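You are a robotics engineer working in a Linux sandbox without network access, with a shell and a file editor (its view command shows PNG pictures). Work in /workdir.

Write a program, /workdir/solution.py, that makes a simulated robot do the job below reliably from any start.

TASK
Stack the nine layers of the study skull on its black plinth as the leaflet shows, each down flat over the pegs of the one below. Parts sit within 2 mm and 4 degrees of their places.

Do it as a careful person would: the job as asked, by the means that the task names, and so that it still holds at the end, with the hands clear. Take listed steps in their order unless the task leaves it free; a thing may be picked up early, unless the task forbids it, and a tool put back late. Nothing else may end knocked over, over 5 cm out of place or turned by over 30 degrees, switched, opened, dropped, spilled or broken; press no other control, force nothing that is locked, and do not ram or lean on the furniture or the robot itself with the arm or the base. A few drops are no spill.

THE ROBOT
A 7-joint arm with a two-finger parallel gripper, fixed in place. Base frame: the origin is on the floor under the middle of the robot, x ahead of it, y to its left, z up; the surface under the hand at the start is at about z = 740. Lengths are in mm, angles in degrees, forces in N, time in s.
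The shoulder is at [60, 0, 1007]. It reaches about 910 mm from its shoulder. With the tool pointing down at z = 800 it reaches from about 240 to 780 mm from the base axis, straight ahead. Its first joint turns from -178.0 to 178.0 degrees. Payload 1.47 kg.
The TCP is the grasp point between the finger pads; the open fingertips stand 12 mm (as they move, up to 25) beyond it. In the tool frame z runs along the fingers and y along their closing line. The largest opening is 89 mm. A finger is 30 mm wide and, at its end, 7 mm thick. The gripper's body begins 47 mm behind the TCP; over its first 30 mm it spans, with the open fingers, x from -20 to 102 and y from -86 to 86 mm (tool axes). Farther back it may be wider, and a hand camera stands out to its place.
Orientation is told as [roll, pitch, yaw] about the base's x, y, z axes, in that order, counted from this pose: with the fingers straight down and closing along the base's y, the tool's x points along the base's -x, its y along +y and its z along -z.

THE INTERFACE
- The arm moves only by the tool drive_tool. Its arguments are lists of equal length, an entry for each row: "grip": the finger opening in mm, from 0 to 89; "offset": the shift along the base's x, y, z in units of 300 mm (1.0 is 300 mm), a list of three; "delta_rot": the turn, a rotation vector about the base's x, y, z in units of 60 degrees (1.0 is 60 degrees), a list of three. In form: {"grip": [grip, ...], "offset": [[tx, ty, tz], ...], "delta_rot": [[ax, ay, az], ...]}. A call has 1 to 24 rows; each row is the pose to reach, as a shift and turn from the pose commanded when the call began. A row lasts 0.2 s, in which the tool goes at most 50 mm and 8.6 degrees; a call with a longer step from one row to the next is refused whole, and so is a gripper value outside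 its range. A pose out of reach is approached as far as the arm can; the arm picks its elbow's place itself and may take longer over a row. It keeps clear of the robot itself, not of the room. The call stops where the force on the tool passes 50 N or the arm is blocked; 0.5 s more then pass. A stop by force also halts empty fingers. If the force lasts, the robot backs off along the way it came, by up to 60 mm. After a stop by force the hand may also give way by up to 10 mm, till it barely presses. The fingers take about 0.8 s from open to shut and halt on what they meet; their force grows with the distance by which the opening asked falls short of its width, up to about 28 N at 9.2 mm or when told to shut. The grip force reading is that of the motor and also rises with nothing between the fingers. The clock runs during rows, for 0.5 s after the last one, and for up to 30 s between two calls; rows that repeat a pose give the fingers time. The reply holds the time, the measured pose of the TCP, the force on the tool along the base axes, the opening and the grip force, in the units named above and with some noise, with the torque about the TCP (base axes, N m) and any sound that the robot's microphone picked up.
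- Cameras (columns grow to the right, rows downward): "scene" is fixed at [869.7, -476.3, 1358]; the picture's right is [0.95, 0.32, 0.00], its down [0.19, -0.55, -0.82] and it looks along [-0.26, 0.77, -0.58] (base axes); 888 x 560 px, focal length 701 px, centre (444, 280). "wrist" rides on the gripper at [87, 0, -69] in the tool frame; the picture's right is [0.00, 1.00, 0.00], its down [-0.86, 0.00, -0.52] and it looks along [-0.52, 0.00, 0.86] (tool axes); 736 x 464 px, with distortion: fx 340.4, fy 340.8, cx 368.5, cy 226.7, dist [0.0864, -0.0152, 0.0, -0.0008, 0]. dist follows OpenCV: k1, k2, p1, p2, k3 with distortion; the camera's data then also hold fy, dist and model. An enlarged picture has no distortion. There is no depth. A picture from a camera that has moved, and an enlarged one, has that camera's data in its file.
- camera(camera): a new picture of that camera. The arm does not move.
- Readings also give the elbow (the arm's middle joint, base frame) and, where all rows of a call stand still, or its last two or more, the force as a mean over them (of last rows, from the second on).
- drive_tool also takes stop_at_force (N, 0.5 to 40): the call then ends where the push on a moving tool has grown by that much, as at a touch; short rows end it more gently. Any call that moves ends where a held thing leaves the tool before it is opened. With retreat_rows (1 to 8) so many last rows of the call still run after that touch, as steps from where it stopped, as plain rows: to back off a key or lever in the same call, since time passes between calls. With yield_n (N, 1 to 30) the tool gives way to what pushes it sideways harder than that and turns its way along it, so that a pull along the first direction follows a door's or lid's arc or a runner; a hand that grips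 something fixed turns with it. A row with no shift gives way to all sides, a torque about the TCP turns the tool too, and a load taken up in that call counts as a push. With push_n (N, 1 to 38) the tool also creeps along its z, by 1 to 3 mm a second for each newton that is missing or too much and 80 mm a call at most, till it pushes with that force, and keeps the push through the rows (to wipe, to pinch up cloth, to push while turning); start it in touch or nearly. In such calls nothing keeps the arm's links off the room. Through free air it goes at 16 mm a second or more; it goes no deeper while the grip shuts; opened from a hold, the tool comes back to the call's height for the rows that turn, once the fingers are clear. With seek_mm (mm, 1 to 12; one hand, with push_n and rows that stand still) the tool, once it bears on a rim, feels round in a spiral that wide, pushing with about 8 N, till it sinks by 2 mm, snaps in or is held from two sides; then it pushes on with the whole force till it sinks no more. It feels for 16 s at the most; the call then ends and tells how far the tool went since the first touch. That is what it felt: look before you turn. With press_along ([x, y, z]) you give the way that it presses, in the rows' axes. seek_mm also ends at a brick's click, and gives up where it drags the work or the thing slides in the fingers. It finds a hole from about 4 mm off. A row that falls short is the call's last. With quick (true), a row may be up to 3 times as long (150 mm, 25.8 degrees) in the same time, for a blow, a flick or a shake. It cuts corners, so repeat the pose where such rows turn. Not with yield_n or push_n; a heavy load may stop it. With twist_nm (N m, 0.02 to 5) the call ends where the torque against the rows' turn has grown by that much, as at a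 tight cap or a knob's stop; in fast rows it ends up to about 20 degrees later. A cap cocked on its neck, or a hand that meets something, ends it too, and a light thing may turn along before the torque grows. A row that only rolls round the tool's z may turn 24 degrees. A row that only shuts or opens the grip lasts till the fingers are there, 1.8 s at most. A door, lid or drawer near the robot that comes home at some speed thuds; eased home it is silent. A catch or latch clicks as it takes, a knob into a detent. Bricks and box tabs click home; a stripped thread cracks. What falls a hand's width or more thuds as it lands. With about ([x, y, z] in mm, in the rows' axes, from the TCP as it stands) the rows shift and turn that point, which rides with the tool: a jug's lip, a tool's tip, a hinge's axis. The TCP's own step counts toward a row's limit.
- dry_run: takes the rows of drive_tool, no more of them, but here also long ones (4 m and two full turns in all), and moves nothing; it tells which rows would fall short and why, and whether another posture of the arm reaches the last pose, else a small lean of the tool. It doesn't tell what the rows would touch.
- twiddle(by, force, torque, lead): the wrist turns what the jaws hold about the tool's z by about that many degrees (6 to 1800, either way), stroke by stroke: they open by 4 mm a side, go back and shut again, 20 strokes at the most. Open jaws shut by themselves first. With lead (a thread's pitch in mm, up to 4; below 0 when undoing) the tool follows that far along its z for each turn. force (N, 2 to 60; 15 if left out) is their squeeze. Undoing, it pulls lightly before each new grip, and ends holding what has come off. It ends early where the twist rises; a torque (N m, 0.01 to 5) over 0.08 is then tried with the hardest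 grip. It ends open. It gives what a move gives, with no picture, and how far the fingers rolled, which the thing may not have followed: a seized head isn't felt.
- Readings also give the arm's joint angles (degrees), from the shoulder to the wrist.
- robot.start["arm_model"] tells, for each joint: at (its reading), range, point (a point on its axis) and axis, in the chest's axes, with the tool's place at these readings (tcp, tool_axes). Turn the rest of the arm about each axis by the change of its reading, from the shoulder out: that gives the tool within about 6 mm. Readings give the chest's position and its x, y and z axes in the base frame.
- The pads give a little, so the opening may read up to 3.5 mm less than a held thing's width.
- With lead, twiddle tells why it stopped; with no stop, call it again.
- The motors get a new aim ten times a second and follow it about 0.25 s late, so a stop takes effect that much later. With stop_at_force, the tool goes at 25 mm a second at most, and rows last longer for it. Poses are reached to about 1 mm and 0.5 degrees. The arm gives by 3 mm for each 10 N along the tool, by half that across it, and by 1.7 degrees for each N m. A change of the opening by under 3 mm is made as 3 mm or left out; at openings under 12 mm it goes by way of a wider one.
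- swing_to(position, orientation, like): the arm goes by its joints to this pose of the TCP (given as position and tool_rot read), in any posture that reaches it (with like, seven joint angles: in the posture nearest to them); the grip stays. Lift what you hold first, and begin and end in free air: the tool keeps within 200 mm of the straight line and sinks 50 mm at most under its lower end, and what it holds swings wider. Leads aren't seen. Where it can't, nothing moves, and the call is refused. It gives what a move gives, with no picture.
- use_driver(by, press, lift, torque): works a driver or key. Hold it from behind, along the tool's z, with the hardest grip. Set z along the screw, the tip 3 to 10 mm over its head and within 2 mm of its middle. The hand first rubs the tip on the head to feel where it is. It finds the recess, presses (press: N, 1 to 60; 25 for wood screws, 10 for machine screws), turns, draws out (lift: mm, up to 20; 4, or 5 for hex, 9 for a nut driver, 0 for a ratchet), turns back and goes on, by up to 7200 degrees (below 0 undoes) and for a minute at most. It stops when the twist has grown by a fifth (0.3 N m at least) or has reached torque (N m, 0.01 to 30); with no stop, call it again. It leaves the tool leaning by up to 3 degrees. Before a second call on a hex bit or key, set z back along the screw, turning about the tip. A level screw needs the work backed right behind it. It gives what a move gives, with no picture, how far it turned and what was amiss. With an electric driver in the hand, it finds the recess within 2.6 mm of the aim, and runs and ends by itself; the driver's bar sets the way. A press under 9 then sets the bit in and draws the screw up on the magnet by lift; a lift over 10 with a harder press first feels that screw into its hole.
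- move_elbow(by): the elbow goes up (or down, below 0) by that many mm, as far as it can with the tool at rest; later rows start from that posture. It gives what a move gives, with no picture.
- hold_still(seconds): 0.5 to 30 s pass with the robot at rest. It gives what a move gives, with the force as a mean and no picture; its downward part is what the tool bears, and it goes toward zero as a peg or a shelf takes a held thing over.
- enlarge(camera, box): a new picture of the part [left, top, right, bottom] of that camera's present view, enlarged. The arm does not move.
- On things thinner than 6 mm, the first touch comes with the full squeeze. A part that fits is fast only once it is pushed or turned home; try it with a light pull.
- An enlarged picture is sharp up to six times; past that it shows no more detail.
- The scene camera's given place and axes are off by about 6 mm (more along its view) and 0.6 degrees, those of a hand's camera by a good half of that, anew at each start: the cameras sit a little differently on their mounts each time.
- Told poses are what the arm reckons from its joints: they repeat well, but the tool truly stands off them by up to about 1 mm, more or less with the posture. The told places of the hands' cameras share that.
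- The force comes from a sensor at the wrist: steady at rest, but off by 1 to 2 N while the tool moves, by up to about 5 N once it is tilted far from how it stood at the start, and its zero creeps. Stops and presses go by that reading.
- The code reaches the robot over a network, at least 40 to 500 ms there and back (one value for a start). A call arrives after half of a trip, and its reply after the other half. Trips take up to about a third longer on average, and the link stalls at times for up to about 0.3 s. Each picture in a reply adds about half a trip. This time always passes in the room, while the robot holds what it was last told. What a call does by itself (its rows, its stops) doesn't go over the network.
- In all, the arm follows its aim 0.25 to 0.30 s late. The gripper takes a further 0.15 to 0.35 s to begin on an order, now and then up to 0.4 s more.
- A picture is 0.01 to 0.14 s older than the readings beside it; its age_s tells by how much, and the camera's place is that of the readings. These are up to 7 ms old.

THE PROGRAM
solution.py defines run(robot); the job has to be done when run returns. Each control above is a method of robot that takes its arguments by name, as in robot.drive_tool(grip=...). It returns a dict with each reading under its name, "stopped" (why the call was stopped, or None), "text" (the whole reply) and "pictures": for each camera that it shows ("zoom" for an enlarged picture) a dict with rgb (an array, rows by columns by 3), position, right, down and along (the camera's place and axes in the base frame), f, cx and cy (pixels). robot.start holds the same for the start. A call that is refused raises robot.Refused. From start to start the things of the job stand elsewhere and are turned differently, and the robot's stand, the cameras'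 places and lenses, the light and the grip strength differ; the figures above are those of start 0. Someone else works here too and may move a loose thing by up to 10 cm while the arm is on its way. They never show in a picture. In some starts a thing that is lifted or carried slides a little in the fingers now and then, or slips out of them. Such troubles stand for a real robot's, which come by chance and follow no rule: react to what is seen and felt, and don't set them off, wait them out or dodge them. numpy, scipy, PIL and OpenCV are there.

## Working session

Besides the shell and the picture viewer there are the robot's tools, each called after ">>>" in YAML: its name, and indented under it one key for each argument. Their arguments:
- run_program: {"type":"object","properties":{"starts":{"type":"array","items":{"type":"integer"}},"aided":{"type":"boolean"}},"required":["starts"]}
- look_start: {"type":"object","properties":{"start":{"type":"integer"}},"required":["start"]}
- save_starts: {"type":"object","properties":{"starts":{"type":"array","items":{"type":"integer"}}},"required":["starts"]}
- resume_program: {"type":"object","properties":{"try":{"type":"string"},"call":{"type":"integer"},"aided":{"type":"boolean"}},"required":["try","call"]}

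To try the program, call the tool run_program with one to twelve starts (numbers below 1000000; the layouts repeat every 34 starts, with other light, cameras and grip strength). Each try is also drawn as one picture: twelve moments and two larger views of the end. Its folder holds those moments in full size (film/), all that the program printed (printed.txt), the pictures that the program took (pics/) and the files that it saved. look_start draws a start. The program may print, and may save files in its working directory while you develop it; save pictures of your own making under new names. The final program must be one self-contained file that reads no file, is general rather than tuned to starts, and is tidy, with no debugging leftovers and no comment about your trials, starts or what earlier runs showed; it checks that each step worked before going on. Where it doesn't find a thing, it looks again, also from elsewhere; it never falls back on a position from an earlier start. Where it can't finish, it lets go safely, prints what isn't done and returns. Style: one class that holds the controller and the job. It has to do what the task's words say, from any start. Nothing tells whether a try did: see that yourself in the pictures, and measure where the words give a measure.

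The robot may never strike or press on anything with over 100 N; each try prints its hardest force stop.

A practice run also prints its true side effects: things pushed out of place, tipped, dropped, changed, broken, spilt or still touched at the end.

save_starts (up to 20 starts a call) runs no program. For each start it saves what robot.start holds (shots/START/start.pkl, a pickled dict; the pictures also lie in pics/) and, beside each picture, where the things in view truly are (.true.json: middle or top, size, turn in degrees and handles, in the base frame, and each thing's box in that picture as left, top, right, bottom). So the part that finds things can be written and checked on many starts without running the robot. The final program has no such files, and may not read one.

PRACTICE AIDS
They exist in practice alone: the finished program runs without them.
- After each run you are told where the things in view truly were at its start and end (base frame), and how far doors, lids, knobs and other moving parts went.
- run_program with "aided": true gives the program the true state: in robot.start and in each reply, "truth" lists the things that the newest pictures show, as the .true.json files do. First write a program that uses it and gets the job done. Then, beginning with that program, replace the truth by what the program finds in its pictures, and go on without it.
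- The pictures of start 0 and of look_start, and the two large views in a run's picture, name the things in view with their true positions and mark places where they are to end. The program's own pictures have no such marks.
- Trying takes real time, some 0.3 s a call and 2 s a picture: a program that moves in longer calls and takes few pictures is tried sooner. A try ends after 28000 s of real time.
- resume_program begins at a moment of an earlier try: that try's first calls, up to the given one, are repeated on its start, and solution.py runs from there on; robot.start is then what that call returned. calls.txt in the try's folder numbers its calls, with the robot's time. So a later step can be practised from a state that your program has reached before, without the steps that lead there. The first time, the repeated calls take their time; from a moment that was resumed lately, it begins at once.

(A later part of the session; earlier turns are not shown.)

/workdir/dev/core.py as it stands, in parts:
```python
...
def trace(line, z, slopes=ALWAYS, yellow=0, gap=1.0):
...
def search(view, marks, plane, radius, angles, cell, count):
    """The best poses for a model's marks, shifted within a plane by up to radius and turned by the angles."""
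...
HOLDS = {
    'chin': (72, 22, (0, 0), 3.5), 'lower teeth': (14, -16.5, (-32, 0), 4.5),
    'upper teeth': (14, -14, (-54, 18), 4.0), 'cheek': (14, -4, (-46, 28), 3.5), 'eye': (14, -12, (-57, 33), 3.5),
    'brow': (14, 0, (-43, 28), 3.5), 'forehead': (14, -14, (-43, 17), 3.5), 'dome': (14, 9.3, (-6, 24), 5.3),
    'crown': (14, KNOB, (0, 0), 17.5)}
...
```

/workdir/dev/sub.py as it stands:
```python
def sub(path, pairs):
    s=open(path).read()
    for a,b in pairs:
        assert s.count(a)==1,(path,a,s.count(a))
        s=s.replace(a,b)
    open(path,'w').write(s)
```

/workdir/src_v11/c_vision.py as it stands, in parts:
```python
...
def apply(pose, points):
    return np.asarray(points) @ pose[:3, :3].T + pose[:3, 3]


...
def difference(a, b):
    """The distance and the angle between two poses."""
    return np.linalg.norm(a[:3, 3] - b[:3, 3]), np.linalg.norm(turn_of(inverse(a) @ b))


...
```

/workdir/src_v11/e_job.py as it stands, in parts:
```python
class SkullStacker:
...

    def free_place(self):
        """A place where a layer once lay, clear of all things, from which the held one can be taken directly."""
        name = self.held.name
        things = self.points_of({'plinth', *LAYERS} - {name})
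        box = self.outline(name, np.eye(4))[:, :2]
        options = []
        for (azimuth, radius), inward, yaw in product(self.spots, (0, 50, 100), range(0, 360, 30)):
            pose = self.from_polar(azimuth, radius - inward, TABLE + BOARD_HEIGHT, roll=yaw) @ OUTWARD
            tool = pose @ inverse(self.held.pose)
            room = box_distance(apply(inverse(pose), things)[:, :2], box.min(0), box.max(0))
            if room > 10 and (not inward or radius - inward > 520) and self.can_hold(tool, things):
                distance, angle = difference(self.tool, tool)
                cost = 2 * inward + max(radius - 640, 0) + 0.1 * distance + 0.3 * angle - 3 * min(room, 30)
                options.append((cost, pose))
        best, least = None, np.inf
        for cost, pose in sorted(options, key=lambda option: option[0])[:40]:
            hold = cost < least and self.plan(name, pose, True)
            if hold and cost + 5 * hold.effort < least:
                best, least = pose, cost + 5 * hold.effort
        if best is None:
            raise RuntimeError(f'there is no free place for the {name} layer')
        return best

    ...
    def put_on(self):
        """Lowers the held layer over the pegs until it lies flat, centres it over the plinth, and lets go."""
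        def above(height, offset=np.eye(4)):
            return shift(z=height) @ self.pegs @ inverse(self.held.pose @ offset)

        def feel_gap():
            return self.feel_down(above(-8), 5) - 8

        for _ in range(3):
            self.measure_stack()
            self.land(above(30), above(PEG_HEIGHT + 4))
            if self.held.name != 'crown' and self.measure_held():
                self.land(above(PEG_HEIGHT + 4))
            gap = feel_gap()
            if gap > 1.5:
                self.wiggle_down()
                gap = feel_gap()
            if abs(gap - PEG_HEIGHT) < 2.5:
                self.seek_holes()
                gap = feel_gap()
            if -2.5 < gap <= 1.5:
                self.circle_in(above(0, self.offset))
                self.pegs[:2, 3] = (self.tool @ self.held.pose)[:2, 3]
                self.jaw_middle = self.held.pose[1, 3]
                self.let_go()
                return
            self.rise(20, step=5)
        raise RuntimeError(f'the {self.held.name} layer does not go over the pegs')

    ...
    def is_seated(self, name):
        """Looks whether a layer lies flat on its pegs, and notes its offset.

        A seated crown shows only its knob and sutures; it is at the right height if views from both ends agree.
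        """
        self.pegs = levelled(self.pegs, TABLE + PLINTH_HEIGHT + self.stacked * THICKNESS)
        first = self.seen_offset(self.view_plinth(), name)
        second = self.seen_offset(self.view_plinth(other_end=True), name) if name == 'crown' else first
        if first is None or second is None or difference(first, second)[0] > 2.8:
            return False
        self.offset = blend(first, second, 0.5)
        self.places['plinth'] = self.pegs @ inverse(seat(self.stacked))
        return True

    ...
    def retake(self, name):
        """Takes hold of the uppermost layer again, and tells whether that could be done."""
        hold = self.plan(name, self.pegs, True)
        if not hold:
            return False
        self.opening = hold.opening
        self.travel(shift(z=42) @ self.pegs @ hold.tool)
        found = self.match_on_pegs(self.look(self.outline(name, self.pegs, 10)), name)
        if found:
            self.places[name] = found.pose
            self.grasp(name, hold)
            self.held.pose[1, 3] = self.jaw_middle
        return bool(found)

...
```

```bash
cd /workdir && cat src/a_head.py src/d_hand.py; cat mk.sh tr.sh
```

```text
"""Stacks the nine layers of the study skull on its plinth.

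The hand camera finds each part by its outline. A layer is taken, measured again in the fingers, lined up
with the pegs below, lowered by feel and centred within the play of the pegs; a look then checks its seat.

Lengths are in mm, angles in degrees, poses are 4 x 4 matrices. A layer's frame lies on its underside, midway
between its holes, with x toward the face; the plinth's frame lies on its top, midway between its pegs.
"""
from contextlib import suppress
from itertools import product
from types import SimpleNamespace

import cv2
import numpy as np
from scipy import fft
from scipy.optimize import least_squares
from scipy.spatial.transform import Rotation

LAYERS = ('chin', 'lower teeth', 'upper teeth', 'cheek', 'eye', 'brow', 'forehead', 'dome', 'crown')
THICKNESS = 11.2
PEG_HEIGHT = 7.0
KNOB = -2.1
PLINTH_HEIGHT = 16.0
BOARD_HEIGHT = 8.0
TABLE = 740.0
LEAFLET_LEAN = 30.0
ASIDE = 115.0
TOLERANCE = (2.0, 4.0)
TROUBLES_PER_LAYER = 10
UPRIGHT = (5, 0.02, 0.02, 3)
ALL_ROUND = range(0, 360, 5)

# The brownest spots of the sutures on the crown.
SUTURES = ((-22.8, -17.4, 3.0), (-24.4, -13.7, 3.5), (-24.7, -10.7, 4.0), (-24.1, -6.0, 5.5),
           (-25.8, -3.4, 5.0), (-28.0, -0.5, 4.5), (-34.2, 0.2, 2.0), (-25.5, 1.0, 5.0),
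           (-25.1, 5.0, 5.0), (-24.3, 9.0, 4.5), (-24.1, 13.0, 4.0), (-24.4, 16.0, 2.5))

# Outlines in tenths of a mm, with the material on their left: 'top' on the upper face, 'foot' on the
# underside, 'brim' where the upper face meets a sloping side. All but dome and crown are mirrored in y.


# ---- The hand

DOWN = np.diag([-1.0, 1, -1, 1])
OUTWARD = np.diag([1.0, -1, -1, 1])
WIDE = 89.0

# Where the fingers may take a layer: its width there, the best x, the ends of the slots beside its bar, and
# how low the tips go.
HOLDS = {
    'chin': (72, 22, (0, 0), 3.5), 'lower teeth': (14, -16.5, (-32, 0), 4.5),
    'upper teeth': (14, -14, (-54, 18), 4.0), 'cheek': (14, -4, (-46, 28), 3.5), 'eye': (14, -12, (-57, 33), 3.5),
    'brow': (14, 0, (-43, 28), 3.5), 'forehead': (14, -14, (-43, 17), 3.5), 'dome': (14, 9.3, (-6, 24), 5.3),
    'crown': (14, KNOB, (0, 0), 17.5)}
SHORT_SLOTS = ('lower teeth', 'dome')


def hand_boxes(opening):
    """The spans of the finger links, the gripper's body, the camera and the wrist, in the tool's frame."""
    links = 53 + 0.38 * opening
    return (((-12, 12), (-links, links), (-100, -36)), ((-25, 25), (-52, 52), (-160, -48)),
            ((-60, 45), (-45, 45), (-240, -83)), ((70, 115), (-50, 50), (-100, -55)),
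            ((-60, 60), (-60, 60), (-320, -240)))


def hand_corners(opening):
    return np.vstack([corners(*spans) for spans in hand_boxes(opening)])


def hand_room(points, opening):
    """The gap between the hand behind its fingers and points in the tool's frame."""
    return min(box_distance(points, *zip(*spans)) for spans in hand_boxes(opening))


def tip_length(opening):
    """How far the fingertips stand beyond the TCP."""
    return np.sqrt(55 ** 2 - (opening / 2 - 9) ** 2) - 29.8


def finger_room(points, opening):
    """The gap between the fingers and points in the tool's frame."""
    points = np.c_[points[:, 0], np.abs(points[:, 1]) - opening / 2, points[:, 2] - tip_length(opening)]
    return min(box_distance(points, (-16, 0, -60), (16, 7, 0)), box_distance(points, (-9, 0, -60), (9, 13, -9.5)))


def fingers_at(floor, pitch, opening):
    """The tool's pose, leaning toward x, with the lowest corner of the fingertips at the height floor."""
    height = floor + 15 * np.sin(np.radians(pitch))
    return shift(z=height) @ spin(y=-pitch) @ OUTWARD @ shift(z=-tip_length(opening))


def holds_of(name, model):
    """The ways to hold a layer, each with the tool's pose in the layer's frame.

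    In short slots the fingers lean, as upright they would wedge between the ends. A peg can be pinched from any
    side, which serves to fetch a layer but is not firm enough to stack it.
    """
    width, best, (first, last), floor = HOLDS[name]
    outline = model[(model[:, 7] == 0) & (np.abs(model[:, 1]) > 5), :2]
    walls = np.vstack([np.c_[outline, np.full(len(outline), z)] for z in (3, 7, THICKNESS)])
    pitches = (16, 24, 30, 36) if name in SHORT_SLOTS else (0, 8, 16, 24, 30, 36)
    holds = []
    for yaw, pitch in product(range(0, 360, 30 if name == 'crown' else 180), pitches):
        past_lowest_corner = 15 * np.cos(np.radians(pitch)) * np.cos(np.radians(yaw))
        for x in (best, *(np.arange(first, last, 4.0) + past_lowest_corner)):
            tool = shift(x) @ spin(z=yaw) @ fingers_at(floor, pitch, width)
            if name in ('chin', 'crown'):
                room, opening = 3.0, width + 14
            else:
                room, opening = max((finger_room(apply(inverse(tool), walls), w), w) for w in (17, 18, 20, 22, 24))
            if room > 0.6:
                cost = pitch + 0.3 * abs(x - best) + 4 * max(2.5 - room, 0)
                holds.append(SimpleNamespace(tool=tool, x=x, opening=opening, width=width, firm=True, cost=cost))
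    for x, yaw, pitch in product(pegs_of(name), range(0, 360, 20), (0, 24, 30, 36, 42)):
        beyond = 15 * np.cos(np.radians(pitch)) - 1 if pitch else 0
        tool = shift(x) @ spin(z=yaw) @ shift(beyond) @ fingers_at(THICKNESS, pitch, 6)
        cost = 40 + pitch + 0.3 * abs(x - best)
        holds.append(SimpleNamespace(tool=tool, x=x, opening=12, width=6, firm=False, cost=cost))
    return holds


def blend(a, b, share):
    rotation = turn(share * turn_of(b[:3, :3] @ a[:3, :3].T)) @ a[:3, :3]
    return frame(rotation, a[:3, 3] + share * (b[:3, 3] - a[:3, 3]))


def spiral(centre, radius, count):
    """Poses on level circles that shrink to their centre."""
    return [shift(*apply(spin(z=45 * i), (r, 0, 0))) @ centre for i, r in enumerate(np.linspace(radius, 0, count))]
#!/bin/bash
cd /workdir
cat src/a_head.py dev/outlines.py src/c_vision.py src/d_hand.py src/e_job.py > dev/core.py
if [ "$1" = final ]; then cat dev/core.py src/f_run.py > solution.py; else cat dev/core.py dev/wrap.py $2 > solution.py; fi
python3 -m py_compile solution.py && wc -l solution.py
#!/bin/bash
# tr.sh RUN_start : trace without the plain calls
grep -v "^   \." /workdir/runs/$1/trace.txt | cut -c1-${2:-170}
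```

```bash
cd /workdir && ./tr.sh 067_start290 | grep -v '^   e ' | tail -90 | head -45
```

```text
 M 56 seen_offset brow sup 0.94 sc 0.94 vs guess [-0.02, 0.57, -1.12][0.43, -0.16, -0.08] z 810.88 tilt 0.46
 M 57 seen_offset plinth sup 0.90 sc 0.51 vs guess [-0.41, -0.15, -0.0][0.0, 0.0, -0.04] z 755.99 tilt 0.00
 SEATED brow True [0.41, 0.14, 0.0][-0.0, -0.0, 0.04]
PICK forehead
 M 59 sight forehead sup 1.00 sc 0.83 vs guess [0.43, -1.18, 5.99][0.42, 0.05, 0.23] z 747.03 tilt 0.80
 HOLD x -14 pitch 16 open 24 cost 16.0 firm True direct True r/roll [759. -32.]
 feel_down left 0.38 xy [0.1  0.11]
 M 60 measure_held forehead sup 0.93 sc 0.55 vs guess [-0.26, -0.39, 0.2][-0.07, 0.01, 0.68] z 882.78 tilt 0.16
 M 61 sight_top brow sup 0.96 sc 0.96 vs guess [-0.65, 0.46, 0.09][0.21, -0.17, -0.04] z 812.09 tilt 0.27
 M 62 measure_held forehead sup 0.99 sc 0.59 vs guess [0.17, -0.11, -0.08][-0.13, 0.03, 0.01] z 834.50 tilt 0.37
 feel_down left 6.82 xy [0.3  0.33]
CIRCLE from [ 0.1  -0.05] ends [-0.4   0.35] F [0.0, 0.3, -0.4]
 M 63 match_on_pegs forehead sup 0.95 sc 0.95 vs guess [-0.23, 0.8, -0.0][0.0, 0.0, -0.04] z 823.20 tilt 0.00
 M 64 seen_offset forehead sup 0.96 sc 0.96 vs guess [0.2, 0.91, -1.0][0.52, -0.29, -0.02] z 822.20 tilt 0.60
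 M 65 seen_offset plinth sup 0.86 sc 0.57 vs guess [0.39, 0.08, -0.0][0.0, -0.0, -0.03] z 756.00 tilt 0.00
 SEATED forehead True [-0.39, -0.08, 0.0][-0.0, 0.0, 0.03]
PICK dome
 M 67 sight dome sup 0.99 sc 0.87 vs guess [0.45, -2.2, 4.11][-0.17, -0.39, 0.13] z 743.40 tilt 7.06
 HOLD x 7.581074560925217 pitch 16 open 18 cost 21.3 firm True direct True r/roll [638. -30.]
 feel_down left -0.06 xy [-0.35  0.13]
 M 68 measure_held dome sup 0.90 sc 0.58 vs guess [0.05, -1.37, -0.04][-0.22, 0.22, 0.78] z 894.92 tilt 0.48
 M 69 sight_top forehead sup 0.96 sc 0.96 vs guess [-0.79, 0.58, 0.21][0.13, -0.1, 0.11] z 823.41 tilt 0.17
 M 70 measure_held dome sup 0.93 sc 0.59 vs guess [0.2, 0.14, 0.03][-0.0, -0.01, 0.01] z 845.37 tilt 0.14
 feel_down left 6.83 xy [0.4  0.21]
CIRCLE from [0.63 0.52] ends [ 0.33 -0.38] F [-0.3, 0.2, -0.2]
   T moved dome [415.0, 506.0, 844.0] -47.0 -> [414.0, 506.0, 842.0] -47.0 0
 M 71 match_on_pegs dome sup 0.99 sc 0.99 vs guess [0.08, 1.05, -0.0][0.0, 0.0, -0.19] z 834.40 tilt 0.00
 M 72 seen_offset dome sup 0.98 sc 0.98 vs guess [0.47, 1.13, -0.94][0.35, -0.33, -0.18] z 833.46 tilt 0.48
 M 73 seen_offset plinth sup 0.92 sc 0.62 vs guess [-0.01, -0.67, -0.0][0.0, -0.0, 0.07] z 756.00 tilt 0.00
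 SEATED dome True [0.01, 0.68, 0.0][-0.0, 0.0, -0.07]
PICK crown
 M 75 sight crown sup 1.00 sc 0.88 vs guess [8.99, -0.09, -2.13][-1.45, -2.65, -0.29] z 738.99 tilt 0.59
 HOLD x -2.1 pitch 16 open 28 cost 16.0 firm True direct True r/roll [738. -20.]
 feel_down left 0.41 xy [-0.24  0.33]
 M 76 measure_held crown sup 0.99 sc 0.59 vs guess [1.05, 0.55, -0.56][0.87, -0.17, 0.16] z 905.27 tilt 1.06
 M 77 sight_top dome sup 1.00 sc 1.00 vs guess [-0.05, 0.75, 0.76][-0.02, 0.1, -0.16] z 835.16 tilt 0.10
 feel_down left 6.78 xy [0.34 0.32]
   T moved dome [414.0, 507.0, 842.0] -47.0 -> [412.0, 507.0, 842.0] -47.0 0
   T moved dome [412.0, 507.0, 842.0] -47.0 -> [414.0, 507.0, 842.0] -47.0 0
CIRCLE from [ 0.8  -0.19] ends [-0.1  -0.29] F [-0.4, 0.2, -0.1]
 M 78 match_on_pegs crown sup 1.00 sc 1.00 vs guess [0.68, -0.28, -0.0][0.0, -0.0, 0.0] z 845.60 tilt 0.00
 M 79 seen_offset plinth sup 0.93 sc 0.64 vs guess [-0.92, 0.98, -0.0][0.0, -0.0, 0.01] z 756.00 tilt 0.00
 ENDVIEW [0.92, -0.98, 0.0][-0.0, 0.0, -0.01] [ 55. 611. 976.  -2. -10. -12.]
 M 80 match_on_pegs crown sup 1.00 sc 1.00 vs guess [-0.85, -0.59, -0.0][-0.0, 0.0, 0.01] z 845.60 tilt 0.00
 M 81 seen_offset plinth sup 0.96 sc 0.63 vs guess [-1.79, -0.91, 0.0][-0.0, 0.0, -0.45] z 756.00 tilt 0.00
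```

```bash
cd /workdir && ls runs | tail -60 | tr '\n' ' '; echo; python3 - <<'E'
import glob,re,numpy as np
for f in sorted(glob.glob('runs/06[0-7]*/trace.txt')+glob.glob('runs/05[7-9]*/trace.txt')):
    L=[l for l in open(f) if 'ENDVIEW' in l or 'SEATED crown' in l]
    out=[];cur=[]
    for l in L:
        if 'ENDVIEW' in l:
            m=re.search(r'ENDVIEW \[([^\]]*)\]',l)
            cur.append(np.array([float(v) for v in m.group(1).split(',')]) if m and ',' in m.group(1) else None)
        else:
            if len(cur)==2 and all(c is not None for c in cur): out.append((np.round(cur[0]-cur[1],1)[:2].tolist(),'True' in l))
            cur=[]
    print(f.split('/')[1],out)
E
```

```text
051_start226 051_start236 051_start254 051_start264 051_start267 051_start271 052_start267 053_start267 054_start226 054_start232 054_start235 054_start250 054_start254 054_start263 054_start264 054_start267 055_start232 055_start243 055_start253 055_start257 055_start259 055_start267 056_start272 056_start273 056_start274 056_start275 056_start276 056_start277 056_start278 056_start279 056_start280 056_start281 056_start282 056_start283 057_start283 058_start283 059_start283 060_start283 061_start283 062_start283 064_start283 065_start226 065_start259 065_start271 065_start276 065_start280 065_start283 066_start285 066_start286 066_start287 066_start289 066_start290 066_start291 066_start292 066_start293 066_start294 066_start295 066_start296 066_start297 067_start290 
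057_start283 [([-1.0, -0.6], True)]
064_start283 [([-1.0, -0.6], True), ([-1.0, -0.7], True), ([-0.9, -0.6], True), ([-1.0, -0.5], True), ([-1.0, -0.7], True), ([-1.0, -0.6], True), ([-1.1, -0.6], True), ([-1.1, -0.6], True), ([-0.8, -0.7], True), ([-1.1, -0.7], True), ([-1.0, -0.7], True), ([-1.0, -0.7], True), ([-1.1, -0.5], True), ([-1.2, -0.5], True), ([-1.2, -0.6], True), ([-1.1, -0.6], True), ([-1.1, -0.6], True), ([-1.0, -0.7], True), ([-1.1, -0.7], True), ([-0.9, -0.7], True), ([-1.2, -0.5], True), ([-1.0, -0.7], True), ([-1.0, -0.6], True), ([-1.0, -0.6], True), ([-1.0, -0.7], True), ([-1.0, -0.7], True), ([-1.0, -0.7], True), ([-1.0, -0.8], True), ([-1.0, -0.7], True), ([-1.2, -0.6], True), ([-0.9, -0.7], True), ([-1.0, -0.5], True), ([-1.1, -0.5], True), ([-0.9, -0.8], True)]
065_start226 [([1.1, -0.4], True)]
065_start259 [([-0.0, -1.2], True), ([-0.1, -1.4], True), ([-0.1, -1.4], True), ([0.1, -1.3], True)]
065_start271 [([0.0, -0.2], True)]
065_start276 [([-0.4, 0.8], True), ([-0.5, 0.8], True)]
065_start280 [([-0.4, 0.6], True)]
065_start283 [([-0.6, -0.2], True)]
067_start290 [([-0.9, -1.9], True), ([-1.0, -2.0], True), ([-1.1, -1.9], True), ([-1.1, -2.0], True)]
```

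```bash
cd /workdir && cat dev/wrap.py | head -200; cat dev/chk.py
```

```text
# ---------------- practice-only logging
import pickle, time, traceback
CX={'chin':9.2,'lower teeth':12.5,'upper teeth':-3.5,'cheek':2.9,'eye':-12.1,'brow':.4,'forehead':-14.1,'dome':.4,'crown':-4.2,'plinth':7}
def wrap(a): return (a+180)%360-180
def pstr(T): return str(np.round(T[:3,3],2).tolist())+str(np.round(turn_of(T),2).tolist())
class Spy:
    def __init__(s,robot): s.r=robot; s.start=robot.start; s.Refused=robot.Refused; s.f=open('trace.txt','w'); s.truth={}; s.pic=None; s.n=0
    def log(s,*a): print(*a,file=s.f); s.f.flush()
    def __getattr__(s,k):
        def call(**kw):
            r=getattr(s.r,k)(**kw); s.n+=1
            if 'position' in r and k!='camera':
                extra=[l for l in r['text'].split('\n') if l.split(':')[0] not in ('clock','position','tool_rot','force','wrist_torque','gripper_width','finger_force','joint angles','elbow','chest position','chest axes',"joints allow a turn about the tool's z of")]
                s.log('   .',s.n,k[:5],len(kw.get('grip',[])),r['clock'],r['position'],r['tool_rot'],'F',r['force'],'w',r['gripper_width'],'ff',r['finger_force'],'q',[round(q) for q in r["joint angles"]],r['stopped'] or '',' '.join(extra)[:200])
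            else: s.pic=list(r['pictures'].values())[0]
            t=r.get('truth')
            if t:
                for x in (t['things'] if isinstance(t,dict) else t):
                    n=x['name'].replace(' layer','').replace('skull ','')
                    if n in CX:
                        o=s.truth.get(n)
                        if o and (np.abs(np.subtract(o['centre'],x['centre'])).max()>1.5) and not (s.job.held and s.job.held.name==n): s.log('   T moved',n,o['centre'],o.get('yaw'),'->',x['centre'],x.get('yaw'),x.get('tilt'))
                        s.truth[n]=x
            return r
        return call
class Dev(SkullStacker):
    rec=[]
    def match(s,view,name,guess,*a,**k):
        f=super().match(view,name,guess,*a,**k)
        who=traceback.extract_stack()[-2].name
        if who=='locate' and not f and s.rec and s.rec[-1].get('n')==s.robot.n: return f
        s.rec.append(dict(n=s.robot.n,who=who,name=name,guess=guess,a=a,k=k,pic=cv2.imencode('.png',s.robot.pic['rgb'])[1],f=view.f,centre=view.centre,camera=view.camera,free=cv2.imencode('.png',view.free)[1],tool=s.tool,found=f and f.pose,truth=dict(s.robot.truth),width=s.width))
        s.robot.log(' M',len(s.rec)-1,who,name,'NONE' if not f else f'sup {f.support:.2f} sc {f.score:.2f} vs guess {pstr(inverse(guess)@f.pose)} z {f.pose[2,3]:.2f} tilt {tilt_of(f.pose):.2f}')
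        return f
    def calibrate(s):
        super().calibrate(); s.robot.log('MOUNT',pstr(s.mount_error))
    def calibrate_height(s):
        super().calibrate_height(); s.robot.log('MOUNT',pstr(s.mount_error))
    def nudge(s,name):
        s.robot.log('NUDGE',name); s.offs.append('N'); p=s.pegs.copy(); super().nudge(name); s.robot.log(' nudged by',pstr(inverse(p)@s.pegs))
    def pick_out(s,view,best,middle):
        super().pick_out(view,best,middle); s.robot.log('SURVEY',{k[:5]:round(float(v),2) for k,v in best.items()})
    def pick(s,name,**k):
        s.robot.log('PICK',name); return super().pick(name,**k)
    def approach(s,name,d):
        h=super().approach(name,d); s.robot.log(' HOLD x',h.x,'pitch',round(tilt_of(h.tool)),'open',h.opening,'cost',round(h.cost,1),'firm',h.firm,'direct',h.direct,'r/roll',s.polar(s.places[name]@h.tool)[[1,5]].round()); return h
    def seek_holes(s): super().seek_holes(); s.offs.append('S'); s.robot.log('SEEK',[l for l in s.reply['text'].split('\n') if 'went since' in l],s.reply['stopped'])
    def let_go(s):
        n=s.robot.n; name=s.held.name; super().let_go()
        if s.robot.n>n+4: print('HANG',name,s.robot.n-n)
    def set_aside(s): s.robot.log('SET ASIDE'); super().set_aside()
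    def locate(s,name): s.robot.log('LOCATE',name); super().locate(name); s.robot.log(' located',pstr(s.places[name]))
    def find_stack(s): s.robot.log('FIND STACK'); super().find_stack()
    def clear_hand(s): s.robot.log('TROUBLE'); super().clear_hand()
    def find_leaflet(s): super().find_leaflet(); s.robot.log('LEAFLET',pstr(s.places['leaflet']) if 'leaflet' in s.places else 'NONE')
    def is_seated(s,name):
        r=super().is_seated(name); s.robot.log(' SEATED',name,r,pstr(s.offset)); s.offs.append(s.offset[:2,3].round(1).tolist()); return r
    offs=[]
    def seen_offset(s,view,name):
        o=super().seen_offset(view,name)
        if name=='crown': s.robot.log(' ENDVIEW',o is None or pstr(o),s.polar(s.tool).round()); s.offs.append('?' if o is None else tuple(o[:2,3].round(1).tolist()))
        return o
    def drive(s,rows,**k):
        super().drive(rows,**k)
        if not s.reply['stopped'] and len(rows)>2 and rows[-1] is rows[-2]: s.robot.log('   e',pstr(frame(s.tool[:3,:3]@rows[-1][:3,:3].T,(s.tool-rows[-1])[:3,3])))
    def wiggle_down(s): z=s.tool[2,3]; super().wiggle_down(); s.robot.log('PRESS',round(z-s.tool[2,3],1)); s.offs.append('P')
    def circle_in(s,c): t=s.tool; super().circle_in(c); s.robot.log('CIRCLE from',np.round((t-c)[:2,3],2),'ends',np.round((s.tool-c)[:2,3],2),'F',s.reply['force'])
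    def confirm_seat(s,name):
        super().confirm_seat(name)
        if s.robot.truth:
            s.robot.camera(camera='scene'); s.rec.append(dict(who='state',name=name,offset=s.offset,tool=s.tool,plinth=s.places['plinth'],truth=dict(s.robot.truth)))
    def feel_down(s,goal,force):
        g=super().feel_down(goal,force); s.robot.log(' feel_down left',round(g,2),'xy',np.round((s.tool-goal)[:2,3],2)); return g
def run(robot):
    spy=Spy(robot); d=Dev(spy); spy.job=d; t0=time.time()
    try:
        d.work()
        if spy.truth:
            spy.camera(camera='scene'); T=spy.truth; p=T['plinth']; C=dict(zip(LAYERS,((8.65,0),(11.6,.1),(-4.3,.1),(2.05,0),(-11.9,-.25),(0,-.3),(-14.35,0),(.15,.2),(-4.2,.3)))); Z=(765,776,787,799,810,821,832,842,860)
            P=shift(*p['centre'][:2])@spin(z=p['yaw']-90)@shift(-7); e=[]
            for i,n in enumerate(LAYERS):
                q=(P@seat(i)@shift(*C[n]))[:2,3]; e.append((round(float(np.linalg.norm(q-T[n]['centre'][:2])),1),round(T[n]['centre'][2]-Z[i]),round(wrap(T[n]['yaw']-p['yaw']))))
            print('END err',str(e).replace(', ',','))
    except Exception: traceback.print_exc()
    finally:
        pickle.dump(d.rec,open('rec.pkl','wb')); print('real',round(time.time()-t0),'calls',spy.n,'clock',d.reply['clock'],'offsets',str(d.offs).replace(', ',','))
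import sys, numpy as np
C=np.array(((8.65,0),(11.6,.1),(-4.3,.1),(2.05,0),(-11.9,-.25),(0,-.3),(-14.35,0),(.15,.2),(-4.2,.3)))
EXP=[complex(x-7-11*(i%2),y) for i,(x,y) in enumerate(C)]
for line in sys.stdin:
    if not line.strip(): continue
    s,rest=line.split(':'); parts=[p.split() for p in rest.split(';')]
    px,py,pa=map(float,parts[0]); a=np.radians(pa-90); out=[]; ang=[]
    for e,p in zip(EXP,parts[1:]):
        if not p: out.append(np.nan); continue
        x,y,t=map(float,p); out.append(abs(complex(x-px,y-py)-e*np.exp(1j*a))); ang.append(abs((t-pa+180)%360-180))
    print(s,np.round(out,1),'max',round(np.nanmax(out),1),'deg',max(ang))
```

```bash
cd /workdir && python3 - <<'E'
import sys; sys.path.insert(0,'dev')
from sub import sub
sub('src/e_job.py',[
("                self.jaw_middle = self.held.pose[1, 3]\n","                self.jaw_middle = self.pinched_at()\n"),
("            self.held.pose[1, 3] = self.jaw_middle\n","            self.held.pose[1, 3] += self.jaw_middle - self.pinched_at()\n"),
('''    def free_place(self):
''','''    def pinched_at(self):
        """Where along the closing line the part between the fingers is taken to be. The jaws always centre it."""
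        _, x, _, z = HOLDS[self.held.name]
        return apply(self.held.pose, (x, 0, z))[1]

    def free_place(self):
'''),
("difference(first, second)[0] > 2.8:","abs((first - second)[0, 3]) > 2.8:"),
])
E
./mk.sh; grep -n "def apply" -A4 src/c_vision.py
```

```text
1376 solution.py
31:def apply(pose, points):
32-    return np.asarray(points) @ pose[:3, :3].T + pose[:3, 3]
33-
34-
35-def heading(vector):
```

>>> run_program:
  starts: [290,259,293,276]
  aided: true

```text
start 290: the program ran to its end; ended at 649 s after 303 calls; force stops 0; side effects: none; picture: runs/068_start290/film.png
truly, at the start (base frame, mm): skull plinth middle [401.0, 495.0, 751.0], turned -47.0 degrees; chin layer middle [471.0, 298.0, 757.0], turned -47.0 degrees; lower teeth layer middle [301.0, 641.0, 757.0], turned -45.0 degrees; upper teeth layer middle [710.0, 334.0, 757.0], turned -131.0 degrees; cheek layer middle [600.0, 419.0, 757.0], turned -47.0 degrees; eye layer middle [199.0, 521.0, 757.0], turned 81.0 degrees; brow layer middle [583.0, 229.0, 757.0], turned 41.0 degrees; forehead layer middle [237.0, 744.0, 757.0], turned -45.0 degrees; dome layer middle [8.0, 647.0, 752.0], turned -25.0 degrees; crown layer middle [88.0, 743.0, 754.0], turned -142.0 degrees; layer board middle [576.0, 315.0, 744.0], turned -47.0 degrees
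truly, at the end (base frame, mm): skull plinth middle [401.0, 495.0, 751.0], turned -47.0 degrees; chin layer middle [400.0, 494.0, 765.0], turned -47.0 degrees; lower teeth layer middle [406.0, 499.0, 776.0], turned -47.0 degrees; upper teeth layer middle [409.0, 503.0, 787.0], turned -47.0 degrees; cheek layer middle [412.0, 506.0, 799.0], turned -47.0 degrees; eye layer middle [414.0, 508.0, 810.0], turned -47.0 degrees; brow layer middle [413.0, 507.0, 821.0], turned -47.0 degrees; forehead layer middle [416.0, 509.0, 832.0], turned -47.0 degrees; dome layer middle [413.0, 507.0, 842.0], turned -47.0 degrees; crown layer middle [409.0, 502.0, 860.0], turned -47.0 degrees; skull leaflet middle [582.0, 740.0, 873.0], turned -45.0 degrees; skull board middle [198.0, 622.0, 744.0], turned -45.0 degrees; layer board middle [576.0, 315.0, 744.0], turned -47.0 degrees
Trouble: the forehead layer has slipped out of the fingers.
Trouble: the forehead layer has slipped out of the fingers.
Trouble: the dome layer has slipped out of the fingers.
All nine layers are stacked.
END err [(0.2,0,0),(0.4,0,0),(0.5,0,0),(0.7,0,0),(0.7,0,0),(1.1,0,0),(0.8,0,0),(1.2,0,0),(0.6,0,0)]
real 831 calls 303 clock 648.5 offsets [[-0.3,-0.1],[-0.1,0.2],[0.6,0.7],'N',[0.7,0.4],'N',[-0.4,0.3],[0.4,0.2],[0.4,0.7],'N',[-0.4,0.4],[-0.4,0.2],[-2.0,0.2],'N',[0.2,0.7],[-0.1,-0.4],(0.4,-0.6),(1.1,0.6),[0.8,0.0]]

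start 259: the program ran to its end; ended at 725 s after 341 calls; force stops 0; side effects: none; picture: runs/068_start259/film.png
truly, at the start (base frame, mm): skull plinth middle [593.0, 344.0, 751.0], turned 134.0 degrees; chin layer middle [611.0, 91.0, 757.0], turned -42.0 degrees; lower teeth layer middle [494.0, 485.0, 757.0], turned -64.0 degrees; upper teeth layer middle [867.0, 163.0, 757.0], turned 176.0 degrees; cheek layer middle [729.0, 221.0, 757.0], turned -42.0 degrees; eye layer middle [365.0, 338.0, 757.0], turned -49.0 degrees; brow layer middle [743.0, 47.0, 757.0], turned 48.0 degrees; forehead layer middle [424.0, 610.0, 757.0], turned 76.0 degrees; dome layer middle [262.0, 404.0, 756.0], turned -49.0 degrees; crown layer middle [238.0, 532.0, 754.0], turned -133.0 degrees
truly, at the end (base frame, mm): skull plinth middle [593.0, 344.0, 751.0], turned 134.0 degrees; chin layer middle [594.0, 345.0, 765.0], turned 134.0 degrees; lower teeth layer middle [588.0, 340.0, 776.0], turned 134.0 degrees; upper teeth layer middle [585.0, 337.0, 787.0], turned 134.0 degrees; cheek layer middle [582.0, 334.0, 799.0], turned 134.0 degrees; eye layer middle [580.0, 331.0, 810.0], turned 134.0 degrees; brow layer middle [581.0, 332.0, 821.0], turned 134.0 degrees; forehead layer middle [578.0, 330.0, 832.0], turned 134.0 degrees; dome layer middle [581.0, 332.0, 842.0], turned 134.0 degrees; crown layer middle [586.0, 337.0, 860.0], turned 134.0 degrees; skull board middle [392.0, 440.0, 744.0], turned -49.0 degrees; skull leaflet middle [817.0, 511.0, 873.0], turned -49.0 degrees; layer board middle [714.0, 116.0, 744.0], turned -42.0 degrees
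Trouble: the crown layer is not seen in the fingers.
All nine layers are stacked.
END err [(0.2,0,0),(0.5,0,0),(0.8,0,0),(1.2,0,0),(0.5,0,0),(1.0,0,0),(0.9,0,0),(1.0,0,0),(1.4,0,0)]
real 1007 calls 341 clock 725.2 offsets [[-0.2,0.2],[-0.6,-0.0],[0.6,0.8],'N',[0.6,0.3],[0.1,0.7],[-0.5,-1.2],'N',[0.3,0.1],[-0.1,0.5],[-0.5,0.1],[-0.2,0.6],(-1.3,0.1),(-1.5,1.4),[-1.4,0.7],'N',(0.5,-0.7),(0.5,0.7),[0.5,0.0]]

start 293: the program ran to its end; ended at 617 s after 274 calls; force stops 0; side effects: none; picture: runs/068_start293/film.png
truly, at the start (base frame, mm): skull plinth middle [593.0, 344.0, 751.0], turned 134.0 degrees; chin layer middle [611.0, 91.0, 757.0], turned -42.0 degrees; lower teeth layer middle [494.0, 485.0, 757.0], turned -64.0 degrees; upper teeth layer middle [867.0, 163.0, 757.0], turned 176.0 degrees; cheek layer middle [729.0, 221.0, 757.0], turned -42.0 degrees; eye layer middle [365.0, 338.0, 757.0], turned -49.0 degrees; brow layer middle [743.0, 47.0, 757.0], turned 48.0 degrees; forehead layer middle [424.0, 610.0, 757.0], turned 76.0 degrees; dome layer middle [262.0, 404.0, 756.0], turned -49.0 degrees; crown layer middle [238.0, 532.0, 754.0], turned -133.0 degrees; skull board middle [392.0, 440.0, 744.0], turned -49.0 degrees; yellow t-shirt middle [211.0, 754.0, 775.0], its own corners (two of the hem, then the upper outer ends) [[151.0, 778.0, 741.0], [220.0, 776.0, 741.0], [275.0, 672.0, 742.0], [200.0, 708.0, 741.0]], the middle of its top edge [207.0, 728.0, 817.0], 17% lying open
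truly, at the end (base frame, mm): skull plinth middle [593.0, 344.0, 751.0], turned 134.0 degrees; chin layer middle [594.0, 346.0, 765.0], turned 134.0 degrees; lower teeth layer middle [589.0, 340.0, 776.0], turned 134.0 degrees; upper teeth layer middle [586.0, 337.0, 787.0], turned 134.0 degrees; cheek layer middle [582.0, 333.0, 799.0], turned 134.0 degrees; eye layer middle [580.0, 331.0, 810.0], turned 134.0 degrees; brow layer middle [581.0, 332.0, 821.0], turned 134.0 degrees; forehead layer middle [578.0, 330.0, 832.0], turned 134.0 degrees; dome layer middle [581.0, 332.0, 842.0], turned 134.0 degrees; crown layer middle [585.0, 336.0, 860.0], turned 134.0 degrees; skull board middle [392.0, 440.0, 744.0], turned -49.0 degrees; skull leaflet middle [817.0, 511.0, 873.0], turned -49.0 degrees; layer board middle [714.0, 116.0, 744.0], turned -42.0 degrees
All nine layers are stacked.
END err [(0.9,0,0),(0.8,0,0),(1.4,0,0),(0.5,0,0),(0.5,0,0),(1.0,0,0),(0.9,0,0),(1.0,0,0),(0.5,0,0)]
real 801 calls 274 clock 616.5 offsets [[-0.5,0.1],[0.6,0.3],[-0.0,-0.5],[-0.3,0.7],[-0.7,-0.2],[-0.1,0.1],[-0.0,-0.2],[-0.0,0.3],(-0.8,-0.2),(1.0,-0.0),[0.1,-0.1]]

start 276: the program ran to its end; ended at 541 s after 267 calls; force stops 0; side effects: none; picture: runs/068_start276/film.png
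truly, at the start (base frame, mm): skull plinth middle [519.0, 188.0, 751.0], turned -86.0 degrees; chin layer middle [603.0, 22.0, 757.0], turned -45.0 degrees; lower teeth layer middle [468.0, 398.0, 757.0], turned -45.0 degrees; upper teeth layer middle [808.0, 60.0, 757.0], turned -45.0 degrees; cheek layer middle [728.0, 146.0, 757.0], turned -45.0 degrees; eye layer middle [322.0, 312.0, 757.0], turned 72.0 degrees; brow layer middle [701.0, -55.0, 757.0], turned 119.0 degrees; forehead layer middle [413.0, 532.0, 757.0], turned -105.0 degrees; dome layer middle [193.0, 399.0, 754.0], turned 64.0 degrees; crown layer middle [262.0, 474.0, 759.0], turned -49.0 degrees; layer board middle [707.0, 42.0, 744.0], turned -45.0 degrees
truly, at the end (base frame, mm): skull plinth middle [519.0, 187.0, 751.0], turned -86.0 degrees; chin layer middle [517.0, 188.0, 765.0], turned -86.0 degrees; lower teeth layer middle [525.0, 188.0, 776.0], turned -85.0 degrees; upper teeth layer middle [530.0, 189.0, 787.0], turned -86.0 degrees; cheek layer middle [535.0, 189.0, 799.0], turned -86.0 degrees; eye layer middle [538.0, 190.0, 810.0], turned -86.0 degrees; brow layer middle [537.0, 190.0, 821.0], turned -87.0 degrees; forehead layer middle [540.0, 189.0, 832.0], turned -87.0 degrees; dome layer middle [537.0, 189.0, 842.0], turned -87.0 degrees; crown layer middle [530.0, 189.0, 860.0], turned -87.0 degrees; layer board middle [707.0, 42.0, 744.0], turned -45.0 degrees; skull board middle [365.0, 380.0, 744.0], turned -45.0 degrees
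Trouble: the lower teeth layer has slipped out of the fingers.
Trouble: the lower teeth layer has slipped out of the fingers.
Trouble: the eye layer has slipped out of the fingers.
All nine layers are stacked.
END err [(1.2,0,0),(0.8,0,1),(1.3,0,0),(0.9,0,0),(1.4,0,0),(1.4,0,-1),(0.6,0,-1),(1.0,0,-1),(1.5,0,-1)]
real 725 calls 267 clock 540.6 offsets [[-0.1,0.2],[0.5,0.1],[0.3,0.3],[-0.0,0.1],[-0.1,-0.4],[0.0,-0.3],[-0.1,0.2],[0.7,-0.4],(-0.3,-0.6),(-0.5,-0.8),[-0.4,-0.7]]
```

```bash
cd /workdir && ./tr.sh 068_start259 | grep -v '^   e ' | sed -n '/PICK crown/,$p'; ls runs/068_start259/pics | tail -22 | tr '\n' ' '
```

```text
PICK crown
 M 83 sight crown sup 1.00 sc 0.96 vs guess [-2.39, -3.55, -4.52][-0.85, 0.15, 0.82] z 739.48 tilt 0.09
 HOLD x -2.1 pitch 0 open 28 cost 0.0 firm True direct True r/roll [562.  35.]
 feel_down left -0.15 xy [ 0.13 -0.7 ]
 M 84 measure_held crown NONE
TROUBLE
SET ASIDE
 feel_down left 11.69 xy [ 0.3 -0.1]
PICK crown
 M 85 sight crown sup 0.99 sc 0.96 vs guess [0.38, 0.5, -0.02][0.25, 0.22, -0.01] z 747.67 tilt 0.25
 HOLD x -2.1 pitch 0 open 28 cost 0.0 firm True direct True r/roll [561.  -0.]
 feel_down left 0.36 xy [-0.13 -0.14]
 M 86 measure_held crown sup 0.58 sc 0.45 vs guess [0.85, -0.03, 0.53][-0.68, 0.42, -0.02] z 905.51 tilt 0.82
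 M 87 sight_top dome sup 0.98 sc 0.98 vs guess [-0.37, 0.43, 0.7][0.07, -0.02, 0.19] z 835.10 tilt 0.07
 feel_down left 8.03 xy [0.36 0.44]
CIRCLE from [-0.21  0.72] ends [-0.21  0.02] F [-0.3, 0.5, 0.6]
 M 88 match_on_pegs crown sup 1.00 sc 1.00 vs guess [-1.73, 0.71, -0.0][0.0, -0.0, -0.01] z 845.60 tilt 0.00
 M 89 seen_offset plinth sup 0.97 sc 0.62 vs guess [1.34, -0.1, 0.0][0.0, -0.0, 0.11] z 756.00 tilt 0.00
 ENDVIEW [-1.34, 0.11, -0.0][-0.0, 0.0, -0.11] [ 33. 632. 976.   2. -10.  11.]
 M 90 match_on_pegs crown sup 1.00 sc 1.00 vs guess [0.1, -0.19, -0.0][0.0, -0.0, 0.0] z 845.60 tilt 0.00
 M 91 seen_offset plinth sup 0.68 sc 0.49 vs guess [1.47, -1.39, 0.0][0.0, -0.0, -0.46] z 756.00 tilt 0.00
 ENDVIEW [-1.48, 1.38, -0.0][-0.0, 0.0, 0.46] [  33.  622.  976.   -2.   10. -155.]
 SEATED crown True [-1.41, 0.74, -0.0][-0.0, 0.0, 0.18]
NUDGE crown
 M 93 match_on_pegs crown sup 0.90 sc 0.90 vs guess [-0.68, 0.27, -0.0][0.0, 0.0, -0.0] z 845.60 tilt 0.00
 feel_down left -0.06 xy [ 0.27 -0.26]
   T moved eye [579.0, 331.0, 810.0] 134.0 -> [581.0, 331.0, 810.0] 134.0 0
   T moved brow [579.0, 331.0, 821.0] 134.0 -> [581.0, 332.0, 821.0] 134.0 0
   T moved forehead [577.0, 329.0, 832.0] 134.0 -> [578.0, 331.0, 832.0] 134.0 0
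CIRCLE from [-1.73 -0.23] ends [0.17 0.67] F [0.1, 0.8, 1.2]
 nudged by [1.31, -0.1, -0.2][0.0, 0.0, -0.0]
 M 94 match_on_pegs crown sup 1.00 sc 1.00 vs guess [-1.12, -0.1, -0.0][0.0, -0.0, 0.0] z 845.60 tilt 0.00
 M 95 seen_offset plinth sup 0.98 sc 0.65 vs guess [-0.5, 0.65, 0.0][0.0, -0.0, 0.53] z 756.00 tilt 0.00
 ENDVIEW [0.49, -0.65, -0.0][-0.0, 0.0, -0.53] [ 33. 632. 976.   2. -10.  11.]
 M 96 match_on_pegs crown sup 1.00 sc 1.00 vs guess [0.67, -0.89, -0.0][0.0, -0.0, 0.01] z 845.60 tilt 0.00
 M 97 seen_offset plinth sup 0.70 sc 0.50 vs guess [-0.49, -0.68, 0.0][0.0, -0.0, -0.46] z 756.00 tilt 0.00
 ENDVIEW [0.49, 0.69, -0.0][-0.0, 0.0, 0.46] [  33.  622.  976.   -2.   10. -155.]
 SEATED crown True [0.49, 0.02, -0.0][-0.0, 0.0, -0.03]
340_zoom.json 340_zoom.png 346_zoom.json 346_zoom.png 347_zoom.json 347_zoom.png 358_zoom.json 358_zoom.png 361_zoom.json 361_zoom.png 362_scene.json 362_scene.png 365_zoom.json 365_zoom.png 376_zoom.json 376_zoom.png 380_zoom.json 380_zoom.png 381_scene.json 381_scene.png 383_scene.json 383_scene.png 
```

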